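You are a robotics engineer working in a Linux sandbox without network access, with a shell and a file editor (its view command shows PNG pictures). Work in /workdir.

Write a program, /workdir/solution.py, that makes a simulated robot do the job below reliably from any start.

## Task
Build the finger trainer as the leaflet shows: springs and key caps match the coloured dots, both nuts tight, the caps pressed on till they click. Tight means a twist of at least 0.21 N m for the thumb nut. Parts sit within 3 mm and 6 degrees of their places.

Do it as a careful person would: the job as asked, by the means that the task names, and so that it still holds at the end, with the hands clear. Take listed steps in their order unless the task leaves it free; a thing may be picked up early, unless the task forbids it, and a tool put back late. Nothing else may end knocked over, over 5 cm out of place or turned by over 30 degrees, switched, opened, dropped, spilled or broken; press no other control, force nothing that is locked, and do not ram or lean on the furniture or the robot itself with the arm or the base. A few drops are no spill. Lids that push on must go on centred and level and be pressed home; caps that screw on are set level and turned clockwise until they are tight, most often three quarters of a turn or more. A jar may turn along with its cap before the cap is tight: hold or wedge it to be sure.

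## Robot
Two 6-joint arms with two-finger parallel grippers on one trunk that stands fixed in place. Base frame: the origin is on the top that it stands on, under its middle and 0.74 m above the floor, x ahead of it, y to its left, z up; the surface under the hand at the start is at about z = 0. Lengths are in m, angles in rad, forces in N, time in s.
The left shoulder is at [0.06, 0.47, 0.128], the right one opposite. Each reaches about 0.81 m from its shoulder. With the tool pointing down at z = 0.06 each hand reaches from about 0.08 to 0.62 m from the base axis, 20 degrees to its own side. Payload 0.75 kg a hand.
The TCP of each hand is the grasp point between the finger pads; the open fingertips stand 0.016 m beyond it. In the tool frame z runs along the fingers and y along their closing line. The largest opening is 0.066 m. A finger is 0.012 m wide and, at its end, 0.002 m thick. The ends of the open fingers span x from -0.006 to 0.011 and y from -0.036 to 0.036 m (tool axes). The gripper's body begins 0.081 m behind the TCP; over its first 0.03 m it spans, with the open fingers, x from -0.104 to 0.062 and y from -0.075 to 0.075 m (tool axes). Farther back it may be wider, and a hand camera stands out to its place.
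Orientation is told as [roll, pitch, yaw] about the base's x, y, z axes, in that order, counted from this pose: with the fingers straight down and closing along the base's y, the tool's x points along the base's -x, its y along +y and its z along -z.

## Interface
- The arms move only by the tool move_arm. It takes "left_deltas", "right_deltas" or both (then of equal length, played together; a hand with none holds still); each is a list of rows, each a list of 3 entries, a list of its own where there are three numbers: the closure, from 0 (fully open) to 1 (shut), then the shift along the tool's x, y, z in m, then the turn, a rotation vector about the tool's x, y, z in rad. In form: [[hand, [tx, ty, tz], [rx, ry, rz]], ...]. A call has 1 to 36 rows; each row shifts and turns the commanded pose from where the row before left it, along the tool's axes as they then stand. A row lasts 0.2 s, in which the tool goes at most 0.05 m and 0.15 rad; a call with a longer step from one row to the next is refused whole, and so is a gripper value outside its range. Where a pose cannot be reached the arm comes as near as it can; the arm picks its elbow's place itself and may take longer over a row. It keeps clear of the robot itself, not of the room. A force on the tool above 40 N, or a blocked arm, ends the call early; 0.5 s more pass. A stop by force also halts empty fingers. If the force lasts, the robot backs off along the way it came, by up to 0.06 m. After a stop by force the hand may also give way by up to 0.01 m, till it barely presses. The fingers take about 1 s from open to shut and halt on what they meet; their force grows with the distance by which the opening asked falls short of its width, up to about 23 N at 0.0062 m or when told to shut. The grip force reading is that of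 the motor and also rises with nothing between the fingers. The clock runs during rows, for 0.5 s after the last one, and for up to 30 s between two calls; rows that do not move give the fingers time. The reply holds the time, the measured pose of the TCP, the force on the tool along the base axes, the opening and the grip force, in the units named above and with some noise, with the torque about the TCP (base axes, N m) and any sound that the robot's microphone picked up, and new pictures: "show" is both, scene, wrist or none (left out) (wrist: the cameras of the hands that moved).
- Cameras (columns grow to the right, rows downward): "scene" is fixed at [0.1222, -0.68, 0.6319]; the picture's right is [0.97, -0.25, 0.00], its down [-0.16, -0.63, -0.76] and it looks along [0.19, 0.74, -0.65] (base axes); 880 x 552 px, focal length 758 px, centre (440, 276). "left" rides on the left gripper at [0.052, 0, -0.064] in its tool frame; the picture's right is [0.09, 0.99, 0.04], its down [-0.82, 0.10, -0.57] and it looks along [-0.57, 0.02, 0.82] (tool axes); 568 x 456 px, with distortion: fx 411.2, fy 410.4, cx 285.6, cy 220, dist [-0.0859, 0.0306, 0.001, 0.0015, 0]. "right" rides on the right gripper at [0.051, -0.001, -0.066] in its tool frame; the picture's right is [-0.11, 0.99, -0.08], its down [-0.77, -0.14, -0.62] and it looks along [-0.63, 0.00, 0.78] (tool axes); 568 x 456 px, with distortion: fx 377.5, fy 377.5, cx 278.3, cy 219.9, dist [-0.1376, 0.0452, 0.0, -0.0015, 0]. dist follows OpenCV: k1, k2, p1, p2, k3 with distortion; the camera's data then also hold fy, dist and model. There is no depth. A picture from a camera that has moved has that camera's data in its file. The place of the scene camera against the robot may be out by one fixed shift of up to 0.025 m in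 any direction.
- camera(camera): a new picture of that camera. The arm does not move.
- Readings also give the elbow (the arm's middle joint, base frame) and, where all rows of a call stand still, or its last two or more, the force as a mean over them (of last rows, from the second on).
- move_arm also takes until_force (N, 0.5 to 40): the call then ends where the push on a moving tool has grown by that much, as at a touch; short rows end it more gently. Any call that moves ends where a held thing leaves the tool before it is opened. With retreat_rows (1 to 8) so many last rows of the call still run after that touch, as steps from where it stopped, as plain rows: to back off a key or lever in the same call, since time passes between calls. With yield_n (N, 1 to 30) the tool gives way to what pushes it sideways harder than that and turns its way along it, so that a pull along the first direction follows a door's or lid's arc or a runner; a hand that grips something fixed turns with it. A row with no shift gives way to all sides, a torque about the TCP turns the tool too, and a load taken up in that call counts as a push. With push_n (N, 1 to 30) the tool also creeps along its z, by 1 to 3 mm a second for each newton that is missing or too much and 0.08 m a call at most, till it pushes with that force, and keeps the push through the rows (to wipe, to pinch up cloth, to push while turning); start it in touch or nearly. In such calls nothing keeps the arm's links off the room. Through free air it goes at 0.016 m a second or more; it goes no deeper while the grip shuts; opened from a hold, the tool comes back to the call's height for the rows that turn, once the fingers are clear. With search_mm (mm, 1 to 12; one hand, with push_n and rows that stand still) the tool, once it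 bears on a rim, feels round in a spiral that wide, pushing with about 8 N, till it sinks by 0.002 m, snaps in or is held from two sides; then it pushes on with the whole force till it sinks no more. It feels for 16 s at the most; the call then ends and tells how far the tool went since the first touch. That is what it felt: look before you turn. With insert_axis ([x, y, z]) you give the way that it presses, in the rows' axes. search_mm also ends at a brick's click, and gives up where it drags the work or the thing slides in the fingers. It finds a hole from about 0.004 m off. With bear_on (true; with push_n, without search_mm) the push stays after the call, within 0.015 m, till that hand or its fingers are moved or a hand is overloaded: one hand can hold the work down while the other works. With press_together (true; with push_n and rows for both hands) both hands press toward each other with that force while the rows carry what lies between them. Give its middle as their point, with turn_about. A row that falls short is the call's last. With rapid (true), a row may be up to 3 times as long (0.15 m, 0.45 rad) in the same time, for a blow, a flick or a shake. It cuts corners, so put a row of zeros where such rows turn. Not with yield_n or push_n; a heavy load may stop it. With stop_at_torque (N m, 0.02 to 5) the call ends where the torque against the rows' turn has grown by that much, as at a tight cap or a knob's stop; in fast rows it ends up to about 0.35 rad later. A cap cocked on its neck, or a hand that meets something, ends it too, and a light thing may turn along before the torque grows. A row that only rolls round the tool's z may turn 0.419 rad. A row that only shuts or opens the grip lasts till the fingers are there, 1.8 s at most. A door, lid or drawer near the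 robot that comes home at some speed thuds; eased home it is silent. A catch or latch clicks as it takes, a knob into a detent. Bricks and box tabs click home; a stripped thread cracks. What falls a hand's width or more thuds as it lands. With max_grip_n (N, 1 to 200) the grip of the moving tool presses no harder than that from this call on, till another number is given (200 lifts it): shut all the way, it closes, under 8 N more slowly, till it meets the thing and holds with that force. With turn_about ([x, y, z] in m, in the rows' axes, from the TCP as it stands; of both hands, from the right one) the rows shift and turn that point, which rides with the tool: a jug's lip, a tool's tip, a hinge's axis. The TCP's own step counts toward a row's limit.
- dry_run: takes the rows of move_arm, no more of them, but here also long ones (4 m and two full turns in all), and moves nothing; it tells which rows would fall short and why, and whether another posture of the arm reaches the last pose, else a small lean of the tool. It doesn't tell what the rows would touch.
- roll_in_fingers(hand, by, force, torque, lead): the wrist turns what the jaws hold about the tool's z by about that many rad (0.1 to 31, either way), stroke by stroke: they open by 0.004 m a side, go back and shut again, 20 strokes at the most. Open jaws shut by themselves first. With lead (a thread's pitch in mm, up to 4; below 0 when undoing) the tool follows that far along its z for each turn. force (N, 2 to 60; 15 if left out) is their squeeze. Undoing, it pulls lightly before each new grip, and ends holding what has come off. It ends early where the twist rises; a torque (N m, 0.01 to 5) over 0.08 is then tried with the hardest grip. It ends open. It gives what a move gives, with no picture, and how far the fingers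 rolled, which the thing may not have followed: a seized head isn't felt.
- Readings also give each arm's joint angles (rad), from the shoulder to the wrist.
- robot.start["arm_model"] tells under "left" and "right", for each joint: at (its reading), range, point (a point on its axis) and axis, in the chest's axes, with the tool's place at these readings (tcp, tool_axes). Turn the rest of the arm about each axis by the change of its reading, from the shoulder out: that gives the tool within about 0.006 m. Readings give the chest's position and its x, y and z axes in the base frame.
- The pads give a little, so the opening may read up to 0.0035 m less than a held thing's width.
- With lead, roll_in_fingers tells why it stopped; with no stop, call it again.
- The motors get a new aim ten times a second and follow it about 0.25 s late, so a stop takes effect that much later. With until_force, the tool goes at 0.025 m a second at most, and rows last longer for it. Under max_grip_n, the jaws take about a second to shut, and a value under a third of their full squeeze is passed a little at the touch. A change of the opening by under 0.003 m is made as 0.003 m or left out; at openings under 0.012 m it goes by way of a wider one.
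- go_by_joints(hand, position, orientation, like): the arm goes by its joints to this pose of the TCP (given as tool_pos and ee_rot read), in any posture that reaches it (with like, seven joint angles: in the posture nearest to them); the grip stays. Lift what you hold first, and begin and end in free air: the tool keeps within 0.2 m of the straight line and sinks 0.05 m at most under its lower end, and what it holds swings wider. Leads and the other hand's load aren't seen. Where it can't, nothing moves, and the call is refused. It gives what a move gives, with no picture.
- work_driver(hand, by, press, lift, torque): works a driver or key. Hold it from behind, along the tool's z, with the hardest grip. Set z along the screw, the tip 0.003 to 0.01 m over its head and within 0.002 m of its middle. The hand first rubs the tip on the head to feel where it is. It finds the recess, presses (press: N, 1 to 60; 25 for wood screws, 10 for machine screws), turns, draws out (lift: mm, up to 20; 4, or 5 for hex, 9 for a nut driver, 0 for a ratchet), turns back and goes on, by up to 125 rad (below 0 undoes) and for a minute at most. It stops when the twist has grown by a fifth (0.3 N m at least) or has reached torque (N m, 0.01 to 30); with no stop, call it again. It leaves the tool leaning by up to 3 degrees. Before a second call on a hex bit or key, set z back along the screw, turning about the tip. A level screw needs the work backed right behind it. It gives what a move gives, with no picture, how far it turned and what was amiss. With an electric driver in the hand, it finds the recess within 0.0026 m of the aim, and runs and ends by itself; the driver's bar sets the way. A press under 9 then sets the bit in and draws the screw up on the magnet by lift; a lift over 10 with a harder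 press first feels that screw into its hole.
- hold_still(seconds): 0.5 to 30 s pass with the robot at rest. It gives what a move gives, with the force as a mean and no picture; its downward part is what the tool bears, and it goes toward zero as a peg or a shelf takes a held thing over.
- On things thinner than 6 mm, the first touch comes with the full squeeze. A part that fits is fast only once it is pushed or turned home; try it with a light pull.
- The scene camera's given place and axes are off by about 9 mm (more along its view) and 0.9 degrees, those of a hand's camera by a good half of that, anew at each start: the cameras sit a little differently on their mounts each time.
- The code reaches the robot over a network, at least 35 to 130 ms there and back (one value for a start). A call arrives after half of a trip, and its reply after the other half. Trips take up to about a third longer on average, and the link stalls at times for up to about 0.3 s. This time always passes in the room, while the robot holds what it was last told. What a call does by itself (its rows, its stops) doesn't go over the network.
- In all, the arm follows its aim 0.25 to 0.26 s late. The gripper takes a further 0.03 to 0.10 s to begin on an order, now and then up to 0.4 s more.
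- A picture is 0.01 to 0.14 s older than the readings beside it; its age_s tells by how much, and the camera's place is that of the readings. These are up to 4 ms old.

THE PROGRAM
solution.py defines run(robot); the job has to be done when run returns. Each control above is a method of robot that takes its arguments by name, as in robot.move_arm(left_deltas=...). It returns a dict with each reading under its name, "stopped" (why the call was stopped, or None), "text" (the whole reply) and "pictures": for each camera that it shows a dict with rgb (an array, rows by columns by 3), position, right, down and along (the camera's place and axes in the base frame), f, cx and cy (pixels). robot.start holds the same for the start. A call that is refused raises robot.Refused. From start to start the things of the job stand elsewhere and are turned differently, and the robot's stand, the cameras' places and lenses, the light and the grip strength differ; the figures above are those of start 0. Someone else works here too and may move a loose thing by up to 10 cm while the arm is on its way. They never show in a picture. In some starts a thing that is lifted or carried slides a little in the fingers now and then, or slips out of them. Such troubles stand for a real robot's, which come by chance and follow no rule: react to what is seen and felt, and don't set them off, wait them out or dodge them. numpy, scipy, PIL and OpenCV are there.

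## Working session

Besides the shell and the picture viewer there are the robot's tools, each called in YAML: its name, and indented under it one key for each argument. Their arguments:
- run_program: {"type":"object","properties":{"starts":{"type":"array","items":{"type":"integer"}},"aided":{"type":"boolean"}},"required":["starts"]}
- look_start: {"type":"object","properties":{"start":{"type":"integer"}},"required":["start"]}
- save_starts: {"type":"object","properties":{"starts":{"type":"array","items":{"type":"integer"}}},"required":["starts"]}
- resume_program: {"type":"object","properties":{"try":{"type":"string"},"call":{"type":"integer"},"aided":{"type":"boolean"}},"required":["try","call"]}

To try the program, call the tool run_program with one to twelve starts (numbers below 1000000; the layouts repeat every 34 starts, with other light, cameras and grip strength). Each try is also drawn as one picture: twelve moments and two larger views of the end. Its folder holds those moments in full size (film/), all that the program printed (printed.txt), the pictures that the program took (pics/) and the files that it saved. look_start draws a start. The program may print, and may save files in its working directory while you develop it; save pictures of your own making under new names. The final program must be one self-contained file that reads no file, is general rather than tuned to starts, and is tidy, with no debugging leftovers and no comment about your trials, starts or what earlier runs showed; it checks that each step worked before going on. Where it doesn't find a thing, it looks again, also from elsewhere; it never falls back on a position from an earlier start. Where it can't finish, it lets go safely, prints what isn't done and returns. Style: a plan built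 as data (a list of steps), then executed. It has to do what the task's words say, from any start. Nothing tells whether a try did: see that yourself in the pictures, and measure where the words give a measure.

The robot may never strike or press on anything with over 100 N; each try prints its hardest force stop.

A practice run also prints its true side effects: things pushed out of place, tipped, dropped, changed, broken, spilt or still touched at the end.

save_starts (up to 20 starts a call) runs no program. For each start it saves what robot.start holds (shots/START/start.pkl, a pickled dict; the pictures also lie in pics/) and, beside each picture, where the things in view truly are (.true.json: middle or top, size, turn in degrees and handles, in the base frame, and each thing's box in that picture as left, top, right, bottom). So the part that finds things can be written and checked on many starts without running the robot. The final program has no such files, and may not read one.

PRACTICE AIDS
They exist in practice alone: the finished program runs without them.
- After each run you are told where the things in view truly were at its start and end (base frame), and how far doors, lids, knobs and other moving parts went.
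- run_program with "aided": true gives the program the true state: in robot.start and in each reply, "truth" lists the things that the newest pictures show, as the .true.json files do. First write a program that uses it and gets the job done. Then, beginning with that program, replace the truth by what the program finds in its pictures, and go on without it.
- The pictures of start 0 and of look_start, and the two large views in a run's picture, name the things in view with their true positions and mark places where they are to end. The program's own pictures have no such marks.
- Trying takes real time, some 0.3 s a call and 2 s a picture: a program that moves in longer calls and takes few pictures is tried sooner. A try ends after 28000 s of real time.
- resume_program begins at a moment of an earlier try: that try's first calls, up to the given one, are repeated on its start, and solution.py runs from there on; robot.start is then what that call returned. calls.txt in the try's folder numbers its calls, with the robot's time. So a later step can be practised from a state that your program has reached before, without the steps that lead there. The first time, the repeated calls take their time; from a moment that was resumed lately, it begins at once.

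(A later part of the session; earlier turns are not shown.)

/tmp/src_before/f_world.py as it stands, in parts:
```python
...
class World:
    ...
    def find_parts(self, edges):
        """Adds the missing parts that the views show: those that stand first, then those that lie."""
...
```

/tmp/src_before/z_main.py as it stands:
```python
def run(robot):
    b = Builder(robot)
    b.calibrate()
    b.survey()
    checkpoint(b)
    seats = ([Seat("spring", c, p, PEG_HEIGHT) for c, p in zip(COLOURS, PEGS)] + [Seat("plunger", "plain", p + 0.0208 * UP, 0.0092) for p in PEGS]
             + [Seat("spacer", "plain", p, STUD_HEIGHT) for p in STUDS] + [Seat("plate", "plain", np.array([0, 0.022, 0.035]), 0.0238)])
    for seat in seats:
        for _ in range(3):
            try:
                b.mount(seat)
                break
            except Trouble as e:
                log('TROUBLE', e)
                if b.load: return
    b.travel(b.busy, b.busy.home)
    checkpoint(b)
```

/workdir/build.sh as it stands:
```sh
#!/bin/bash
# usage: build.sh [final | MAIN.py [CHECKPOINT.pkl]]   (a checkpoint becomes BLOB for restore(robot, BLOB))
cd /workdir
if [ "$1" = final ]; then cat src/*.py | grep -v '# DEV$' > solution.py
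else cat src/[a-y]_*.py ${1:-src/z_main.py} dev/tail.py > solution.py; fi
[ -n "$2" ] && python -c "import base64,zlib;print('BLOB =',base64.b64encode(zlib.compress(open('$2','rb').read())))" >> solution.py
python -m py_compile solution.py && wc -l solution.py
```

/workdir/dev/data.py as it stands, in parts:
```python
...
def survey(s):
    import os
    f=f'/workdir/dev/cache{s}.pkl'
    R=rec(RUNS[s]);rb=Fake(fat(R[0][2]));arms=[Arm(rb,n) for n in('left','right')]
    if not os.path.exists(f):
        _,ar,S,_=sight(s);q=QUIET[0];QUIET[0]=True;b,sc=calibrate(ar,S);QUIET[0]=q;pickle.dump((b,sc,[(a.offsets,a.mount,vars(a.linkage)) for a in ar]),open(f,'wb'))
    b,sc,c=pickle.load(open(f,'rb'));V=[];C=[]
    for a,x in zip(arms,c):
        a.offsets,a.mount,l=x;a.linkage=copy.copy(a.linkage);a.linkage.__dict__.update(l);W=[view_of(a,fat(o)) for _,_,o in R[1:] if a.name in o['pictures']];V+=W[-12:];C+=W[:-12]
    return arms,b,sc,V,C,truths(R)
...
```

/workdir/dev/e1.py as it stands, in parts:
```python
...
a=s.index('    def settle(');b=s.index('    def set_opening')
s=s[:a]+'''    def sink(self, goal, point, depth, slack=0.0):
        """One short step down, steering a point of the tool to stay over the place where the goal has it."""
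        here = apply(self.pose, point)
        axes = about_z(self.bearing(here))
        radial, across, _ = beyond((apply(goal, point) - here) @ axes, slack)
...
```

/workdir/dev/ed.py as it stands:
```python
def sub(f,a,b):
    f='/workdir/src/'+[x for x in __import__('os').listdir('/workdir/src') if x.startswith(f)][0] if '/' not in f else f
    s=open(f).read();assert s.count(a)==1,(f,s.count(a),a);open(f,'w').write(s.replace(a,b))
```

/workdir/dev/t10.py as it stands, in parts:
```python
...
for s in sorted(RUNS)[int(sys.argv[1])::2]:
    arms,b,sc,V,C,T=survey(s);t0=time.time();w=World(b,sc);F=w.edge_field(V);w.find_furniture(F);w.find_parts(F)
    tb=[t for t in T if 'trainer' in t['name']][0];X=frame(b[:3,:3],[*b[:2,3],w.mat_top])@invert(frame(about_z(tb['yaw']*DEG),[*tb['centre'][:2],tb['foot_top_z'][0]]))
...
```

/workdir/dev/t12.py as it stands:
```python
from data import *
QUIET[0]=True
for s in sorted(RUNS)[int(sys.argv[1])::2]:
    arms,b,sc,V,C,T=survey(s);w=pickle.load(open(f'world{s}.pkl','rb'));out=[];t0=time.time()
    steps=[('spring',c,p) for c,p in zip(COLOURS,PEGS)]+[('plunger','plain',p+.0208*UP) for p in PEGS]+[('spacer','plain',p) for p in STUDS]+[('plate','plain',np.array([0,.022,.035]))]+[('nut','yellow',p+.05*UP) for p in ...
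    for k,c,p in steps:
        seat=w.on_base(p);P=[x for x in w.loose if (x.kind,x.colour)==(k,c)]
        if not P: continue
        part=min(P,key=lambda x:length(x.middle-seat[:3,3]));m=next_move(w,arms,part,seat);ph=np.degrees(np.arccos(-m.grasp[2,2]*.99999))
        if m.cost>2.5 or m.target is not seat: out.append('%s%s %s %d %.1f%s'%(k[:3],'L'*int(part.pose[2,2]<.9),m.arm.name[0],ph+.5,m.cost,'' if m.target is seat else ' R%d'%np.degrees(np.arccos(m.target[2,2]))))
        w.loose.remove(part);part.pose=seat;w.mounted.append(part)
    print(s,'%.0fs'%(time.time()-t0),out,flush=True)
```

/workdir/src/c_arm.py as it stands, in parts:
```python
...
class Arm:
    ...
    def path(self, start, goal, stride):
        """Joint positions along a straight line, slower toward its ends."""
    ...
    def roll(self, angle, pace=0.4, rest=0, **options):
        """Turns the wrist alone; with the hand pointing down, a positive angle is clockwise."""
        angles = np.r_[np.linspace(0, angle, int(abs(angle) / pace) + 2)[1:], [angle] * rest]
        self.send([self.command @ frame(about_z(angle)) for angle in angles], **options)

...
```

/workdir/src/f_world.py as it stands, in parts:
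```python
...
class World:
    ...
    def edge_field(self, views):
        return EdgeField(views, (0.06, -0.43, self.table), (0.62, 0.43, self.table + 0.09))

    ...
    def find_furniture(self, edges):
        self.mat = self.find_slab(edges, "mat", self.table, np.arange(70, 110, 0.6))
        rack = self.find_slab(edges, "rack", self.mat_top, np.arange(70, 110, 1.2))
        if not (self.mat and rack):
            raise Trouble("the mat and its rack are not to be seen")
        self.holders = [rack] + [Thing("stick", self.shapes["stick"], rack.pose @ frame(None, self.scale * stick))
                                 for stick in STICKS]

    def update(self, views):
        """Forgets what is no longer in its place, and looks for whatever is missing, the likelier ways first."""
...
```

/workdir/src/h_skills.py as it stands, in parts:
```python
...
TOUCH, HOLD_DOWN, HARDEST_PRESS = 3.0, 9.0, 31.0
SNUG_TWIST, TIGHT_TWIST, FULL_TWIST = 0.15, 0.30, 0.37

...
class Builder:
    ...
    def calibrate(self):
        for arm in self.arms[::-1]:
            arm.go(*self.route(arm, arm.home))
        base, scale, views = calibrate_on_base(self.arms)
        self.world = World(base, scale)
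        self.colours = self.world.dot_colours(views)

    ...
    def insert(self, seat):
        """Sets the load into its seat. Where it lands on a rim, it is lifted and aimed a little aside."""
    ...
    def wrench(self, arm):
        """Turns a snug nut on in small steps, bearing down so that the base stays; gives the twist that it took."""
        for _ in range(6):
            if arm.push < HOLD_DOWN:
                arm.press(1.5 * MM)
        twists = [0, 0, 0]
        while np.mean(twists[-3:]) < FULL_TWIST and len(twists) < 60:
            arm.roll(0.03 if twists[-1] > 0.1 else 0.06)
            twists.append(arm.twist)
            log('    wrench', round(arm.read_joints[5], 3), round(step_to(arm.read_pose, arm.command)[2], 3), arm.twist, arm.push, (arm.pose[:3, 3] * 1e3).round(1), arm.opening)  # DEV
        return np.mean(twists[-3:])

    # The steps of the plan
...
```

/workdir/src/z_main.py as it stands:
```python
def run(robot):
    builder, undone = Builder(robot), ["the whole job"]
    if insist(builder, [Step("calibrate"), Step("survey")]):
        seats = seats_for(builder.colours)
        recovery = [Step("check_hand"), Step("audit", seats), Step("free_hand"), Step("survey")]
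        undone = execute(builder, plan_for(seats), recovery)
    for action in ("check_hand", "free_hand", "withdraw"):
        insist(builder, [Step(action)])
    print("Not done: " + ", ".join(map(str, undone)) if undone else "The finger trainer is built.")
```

```bash
cd /workdir && dev/lg 020_start15 0 1000 | cut -c1-170; cat runs/020_start15/printed.txt | head
```

```text
[0 674] STEP mount yellow nut
[0 674] MOVE nut yellow left [427.76 145.78 9.86] tilt 0 pitch -10 cost 0.3 
[2 680] hover [0.16 0.26 0 -0.06 0.25 -0.01] 0.82 0.72 102
[10 687] gripped 0.0289 0.0285 32.9 [0.77 -3.56 -0.23 0.97 0.53 0.48]
[12 692] in hand [1.45 13.67 -0 -0.33 -0.01 0.1 ] 0.83 0.74 77 0.0289 
[12 692] base [-0.73 0.34 5.53 -0.28 0.42 -0.08] 0.82 103
[26 703] landed [0.1 -0.57 -0.2 ] 11.5
[30 708] placed [3.17 11.41 -0.01 0.29 0.17 -0.27] 0.81 0.77 106
[30 708] CHECKPOINT
[30 708] STEP tighten yellow nut
[31 714] nut [-0.02 -0.26 -0.38] rise 8.57 hand [0.71 0.47 57.89] 0.74
[45 729] stroke 2.83 0.0 2.2
[48 -1] nut [-0.11 0.19 -0.2 ] rise 7.24 hand [-0.98 1.32 20.66] 0.77
[51 740] stroke 2.84 0.05 5.7
[54 -1] nut [0.07 0.1 -0.14] rise 5.97 hand [-0.22 -0.42 20.55] 0.76
[57 750] stroke 2.84 0.06 -0.3
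[60 -1] nut [-0.31 0.22 0.01] rise 4.84 hand [-0.8 -0.21 20.45] 0.77
[63 761] stroke 2.83 0.05 2.4
[66 -1] nut [0.07 0.03 0.03] rise 3.75 hand [-0.17 0.24 20.39] 0.79
[69 771] stroke 2.84 0.05 1.2
[72 -1] nut [-0.11 0.02 -0.27] rise 2.34 hand [-0.68 0.85 19.97] 0.77
[76 790] stroke 2.84 0.05 2.3
[79 -1] nut [-0.63 0.32 0.19] rise 1.4 hand [-0.07 -0.49 19.62] 0.74
[83 809] stroke 2.83 0.06 0.3
[86 -1] nut [0.22 0.02 -0.11] rise 0.16 hand [-0.7 -0.29 19.85] 0.76
[89 820] STOPPED stopped in row 11 (left hand): the torque grew by the amount asked; the commanded pose is now the measured one
[90 820] stroke -1.86 -0.14 -2.2
[94 827] nut [-0.26 -0.03 -0.1 ] rise -0.14 hand [0.72 -0.03 55.47] 0.74
[110 840] wrench -2.806 0.012 0.03 7.5 [257.7 85.9 86.3] 0.0281
[111 840] wrench -2.737 0.003 -0.11 10.8 [257.6 85 86.2] 0.0273
[112 841] wrench -2.696 0.023 0.25 5.0 [257.7 84.9 86.1] 0.027
[113 842] wrench -2.662 0.021 0.29 8.4 [257.8 85 86 ] 0.027
[114 843] wrench -2.648 0.036 0.35 8.7 [257.9 84.8 85.9] 0.027
[115 844] wrench -2.611 0.029 0.39 11.5 [257.9 84.7 85.9] 0.027
[116 844] wrench -2.59 0.038 0.35 10.0 [257.9 84.7 85.8] 0.027
[117 845] wrench -2.554 0.035 0.39 7.2 [258 84.8 85.8] 0.027
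[117 845] WRENCHED 0.38 tips 4.1
[121 854] base [-1.6 0.04 -0.47 -0.3 -0.8 -0.04] 0.91 318
[121 854] CHECKPOINT
[121 854] STEP mount yellow nut
[121 854] MOVE nut yellow right [387.22 -280.62 9.6 ] tilt 0 pitch 10 cost 0.2 
[123 861] hover [-0.09 -0.07 -0 0.18 -0.01 -0.01] 0.83 0.76 94
[131 868] gripped 0.0289 0.0285 32.4 [-0.37 -3.41 1.28 -0.34 -0.49 0.17]
[133 873] slid? [-0.58 16.98 -0.01 -1.25 0.02 1.96] 0.54 0.58
[133 873] in hand [1.48 7.83 -0 -0.6 0.04 0.72] 0.61 0.46 77 0.0289 
[133 873] base [-0.65 -1.09 0.46 0.58 0.25 0.25] 0.9 124
[147 886] landed [-0.18 0.41 0.33] 14.6
[151 892] placed [-2 -3.09 -0 -0.79 -0.05 -0.42] 0.79 0.74 106
[151 892] CHECKPOINT
[151 892] STEP tighten yellow nut
[152 897] nut [-0.55 0.1 -0.45] rise 8.5 hand [-0.91 0.68 55.76] 0.71
[165 911] stroke 2.84 0.03 4.4
[168 -1] nut [-0.89 -0.38 -0.25] rise 7.11 hand [-0.31 -0.92 21.04] 0.73
[171 922] stroke 2.83 0.03 9.7
[174 -1] nut [-0.49 -0.12 0.23] rise 6.22 hand [-0.12 -1.09 20.74] 0.74
[177 934] stroke 2.83 0.05 8.3
[180 -1] nut [-0.21 -0.09 -0.18] rise 4.91 hand [0.68 -0.48 20.75] 0.75
[183 945] stroke 2.84 0.0 5.1
[186 -1] nut [-0.05 -0.11 -0.13] rise 3.65 hand [0.91 0.34 20.9 ] 0.72
[189 955] stroke 2.83 0.02 4.3
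[192 -1] nut [-0.15 -0.11 0.03] rise 2.54 hand [-0.03 0.24 20.51] 0.71
[196 978] stroke 2.83 0.08 6.9
[199 -1] nut [-0.74 -0.43 -0.17] rise 1.25 hand [1.4 0.38 20.21] 0.72
[203 1000] stroke 2.85 0.01 8.4
[206 -1] nut [-0.29 0.05 -0.11] rise -0.0 hand [1.58 -0.17 20.16] 0.71
[209 1013] STOPPED stopped in row 21 (right hand): the torque grew by the amount asked; the commanded pose is now the measured one
[210 1014] stroke -0.85 -0.21 -10.7
[214 1022] nut [-0.29 -0.14 -0.16] rise -0.56 hand [6.65 0.05 59.22] 0.75
[227 1033] wrench -2.809 0.024 0.26 9.1 [268.6 -149.5 85.4] 0.0291
[228 1034] wrench -2.779 0.023 0.29 0.3 [268.5 -149.5 85.4] 0.0291
[229 1034] wrench -2.754 0.028 0.32 3.6 [268.4 -149.5 85.3] 0.0291
[230 1035] wrench -2.719 0.025 0.32 0.0 [268.2 -149.7 85.2] 0.0291
[231 1036] wrench -2.692 0.027 0.3 8.1 [268 -149.7 85.1] 0.0291
[232 1037] wrench -2.659 0.022 0.27 7.3 [267.9 -150 84.8] 0.0291
[233 1038] wrench -2.625 0.019 0.23 0.4 [267.7 -150 84.7] 0.0291
[234 1038] wrench -2.59 0.016 0.21 4.4 [267.6 -150 84.6] 0.0291
[235 1039] wrench -2.559 0.014 0.17 4.8 [267.5 -150 84.5] 0.0289
[236 1040] wrench -2.533 0.017 0.16 8.3 [267.4 -150 84.4] 0.0289
[237 1041] wrench -2.497 0.012 0.11 7.3 [267.1 -149.8 84.5] 0.0286
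[238 1042] wrench -2.467 0.012 0.07 7.0 [267 -149.8 84.5] 0.0283
[239 1042] wrench -2.397 0.002 -0.06 4.2 [267 -149.8 84.4] 0.0276
[240 1043] wrench -2.341 0.008 0.1 9.8 [266.9 -149.8 84.2] 0.0273
[241 1044] wrench -2.307 0.032 0.31 5.4 [266.7 -149.7 84.1] 0.027
[242 1045] wrench -2.275 0.034 0.3 7.9 [266.6 -149.6 84 ] 0.027
[243 1046] wrench -2.252 0.039 0.45 7.3 [266.6 -149.6 84 ] 0.027
[244 1046] wrench -2.22 0.038 0.44 7.0 [266.5 -149.5 84 ] 0.027
[244 1046] WRENCHED 0.4 tips 2.4
[248 1054] base [-0.32 -0.42 -15.14 0.41 -1.89 0.04] 0.92 305
[248 1054] CHECKPOINT
[248 1054] STEP check_hand
[249 1055] CHECKPOINT
[249 1055] STEP free_hand
[249 1055] CHECKPOINT
[249 1055] STEP withdraw
[250 1058] CHECKPOINT
[250 1058] cpu 6.708266064
undone
```

```bash
cd /workdir && python - <<'E'
import sys; sys.path.insert(0,'dev')
from ed import sub
sub('h','''        twists = [0, 0, 0]
        while np.mean(twists[-3:]) < FULL_TWIST and len(twists) < 60:
            arm.roll(0.03 if twists[-1] > 0.1 else 0.06)
            twists.append(arm.twist)
''','''        twists, most = [0, 0], 0
        while most < FULL_TWIST and len(twists) < 40:
            arm.roll(0.03 if twists[-1] > 0.1 else 0.06)
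            twists.append(arm.twist)
            most = max(most, np.mean(twists[-3:]))
''')
sub('h','        return np.mean(twists[-3:])\n','        return most\n')
sub('h','0.15, 0.30, 0.37','0.15, 0.29, 0.37')
sub('/workdir/dev/data.py','b,sc=calibrate(ar,S)','b,sc,_=calibrate(ar,S)')
sub('/workdir/dev/t10.py','F=w.edge_field(V);w.find_furniture(F);w.find_parts(F)','w.update(V);w.rejected=[];w.rack=w.holders[0]')
sub('/workdir/dev/t12.py','w.mounted.append(part)','w.mounted[len(w.mounted)]=part')
E
cd dev && time ./par t10.py 2>&1 | cut -c1-330 && ./par t12.py
```

```text
0 34s [0.53 0.73 0.95 0.56] {} ['ok spring 90/88 0.54', 'ok cap 84/98 0.65'] [('cap', 'blue', 98, 0.65, array([0.62, 0.69]))] rej []
1 34s [0.62 0.53 0.92 0.56] {} ['ok spring 90/86 0.55'] [('cap', 'red', 32, 0.82, array([0.99, 0.62])), ('cap', 'yellow', 41, 0.41, array([1.  , 0.62]))] rej []
4 39s [0.56 0.84 0.94 0.66] {} ['ok plunger 56/56 0.59'] [] rej []
3 39s [0.59 0.71 0.83 0.58] {} ['ok plunger 80/80 0.55'] [] rej []
5 28s [0.73 0.77 0.92 0.55] {} ['ok spring 90/89 0.49'] [('cap', 'blue', 0, 0.68, array([0.99, 0.62]))] rej []
6 38s [0.71 0.66 0.95 0.66] {} ['ok plunger 54/53 0.59'] [] rej []
7 40s [0.65 0.85 0.94 0.59] {} ['ok plunger 73/72 0.71'] [] rej []
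8 39s [0.54 0.74 0.95 0.56] {} ['ok plunger 74/74 0.50'] [('cap', 'blue', 0, 0.64, array([1.03, 0.62])), ('cap', 'black', 0, 0.63, array([1.07, 0.62]))] rej []
9 39s [0.62 0.83 0.92 0.53] {} ['ok plunger 98/97 0.50'] [('cap', 'yellow', 0, 0.65, array([1.01, 0.62]))] rej []
11 32s [0.44 0.57 0.95 0.59] {} ['ok spring 90/65 0.47', 'ok spring 90/67 0.44'] [('cap', 'yellow', 0, 0.66, array([1.03, 0.62])), ('cap', 'red', 67, 0.39, array([0.86, 0.62]))] rej []
16 38s [0.57 0.74 0.89 0.52] {} ['ok plunger 77/78 0.48', 'ok plunger 63/62 0.53'] [] rej []
14 41s [0.64 0.66 0.95 0.61] {} ['ok plunger 65/63 0.55'] [('cap', 'red', 37, 0.8, array([1.01, 0.62]))] rej []
19 26s [0.72 0.76 0.94 0.64] {} ['ok spacer 90/90 0.53'] [] rej []
20 38s [0.71 0.71 0.92 0.67] {} ['ok plunger 54/53 0.48', 'ok plunger 64/63 0.59'] [('cap', 'green', 0, 0.69, array([1.  , 0.62]))] rej []
1 22s ['sprL l 45 6.1']
0 28s ['sprL l 45 4.7', 'capL r 65 5.6']
4 9s ['pluL r 65 3.3']
3 17s ['pluL l 70 6.4']
6 17s ['pluL l 60 4.7']
8 16s ['pluL r 70 4.7']
5 20s ['sprL l 55 4.4']
11 14s ['sprL l 45 6.9', 'sprL l 25 3.5']
7 17s ['pluL r 65 3.3']
9 16s ['pluL l 125 7.4 R103']
16 25s ['pluL l 70 6.9', 'pluL r 65 4.2']
14 17s ['pluL r 65 4.2']
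20 17s ['pluL r 65 3.8', 'pluL l 50 3.9']
19 19s ['spaL l 55 4.8']
real	4m21.016s
user	8m21.573s
sys	0m2.806s
```

```bash
cd /workdir && cat > dev/lint.py <<'E'
import ast,builtins,sys,re
src=open('/workdir/solution.py').read();T=ast.parse(src)
defined=set(dir(builtins));used=set();attrs=set();adef=set()
for n in ast.walk(T):
    if isinstance(n,(ast.FunctionDef,ast.ClassDef)): defined.add(n.name);adef.add(n.name)
    elif isinstance(n,ast.Name): (used if isinstance(n.ctx,ast.Load) else defined).add(n.id)
    elif isinstance(n,ast.arg): defined.add(n.arg)
    elif isinstance(n,ast.alias): defined.add((n.asname or n.name).split('.')[0])
    elif isinstance(n,ast.ExceptHandler) and n.name: defined.add(n.name)
    elif isinstance(n,ast.Attribute):
        if isinstance(n.ctx,ast.Store): adef.add(n.attr)
        elif not(isinstance(n.value,ast.Name) and n.value.id in('np','cv2','itertools','functools','ndimage','collections')): attrs.add(n.attr)
print('undefined',used-defined);print('unused',sorted(defined-set(dir(builtins))-used-attrs-{'_','run'}),sorted(a for a in adef-attrs-used if a[:2]!='__'))
if len(sys.argv)>1: print('foreign attrs',*sorted(attrs-adef-defined))
print('long lines',[i+1 for i,l in enumerate(src.splitlines()) if len(l)>120])
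E
./build.sh final && python dev/lint.py 1; ./build.sh
```

```text
1707 solution.py
undefined set()
unused ['__init__', '__str__', 'audit', 'check_hand', 'click', 'field', 'free_hand', 'jacobian', 'layer', 'survey', 'tighten', 'withdraw'] ['audit', 'check_hand', 'click', 'free_hand', 'jacobian', 'run', 'survey', 'tighten', 'withdraw']
foreign attrs Refused T add append argmax argmin as_rotvec astype at cholesky discard from_matrix get go_by_joints inv items join mean move_arm ndim remove reshape solve svd tolist
long lines [200, 1009, 1033, 1169, 1358, 1473]
1798 solution.py
```

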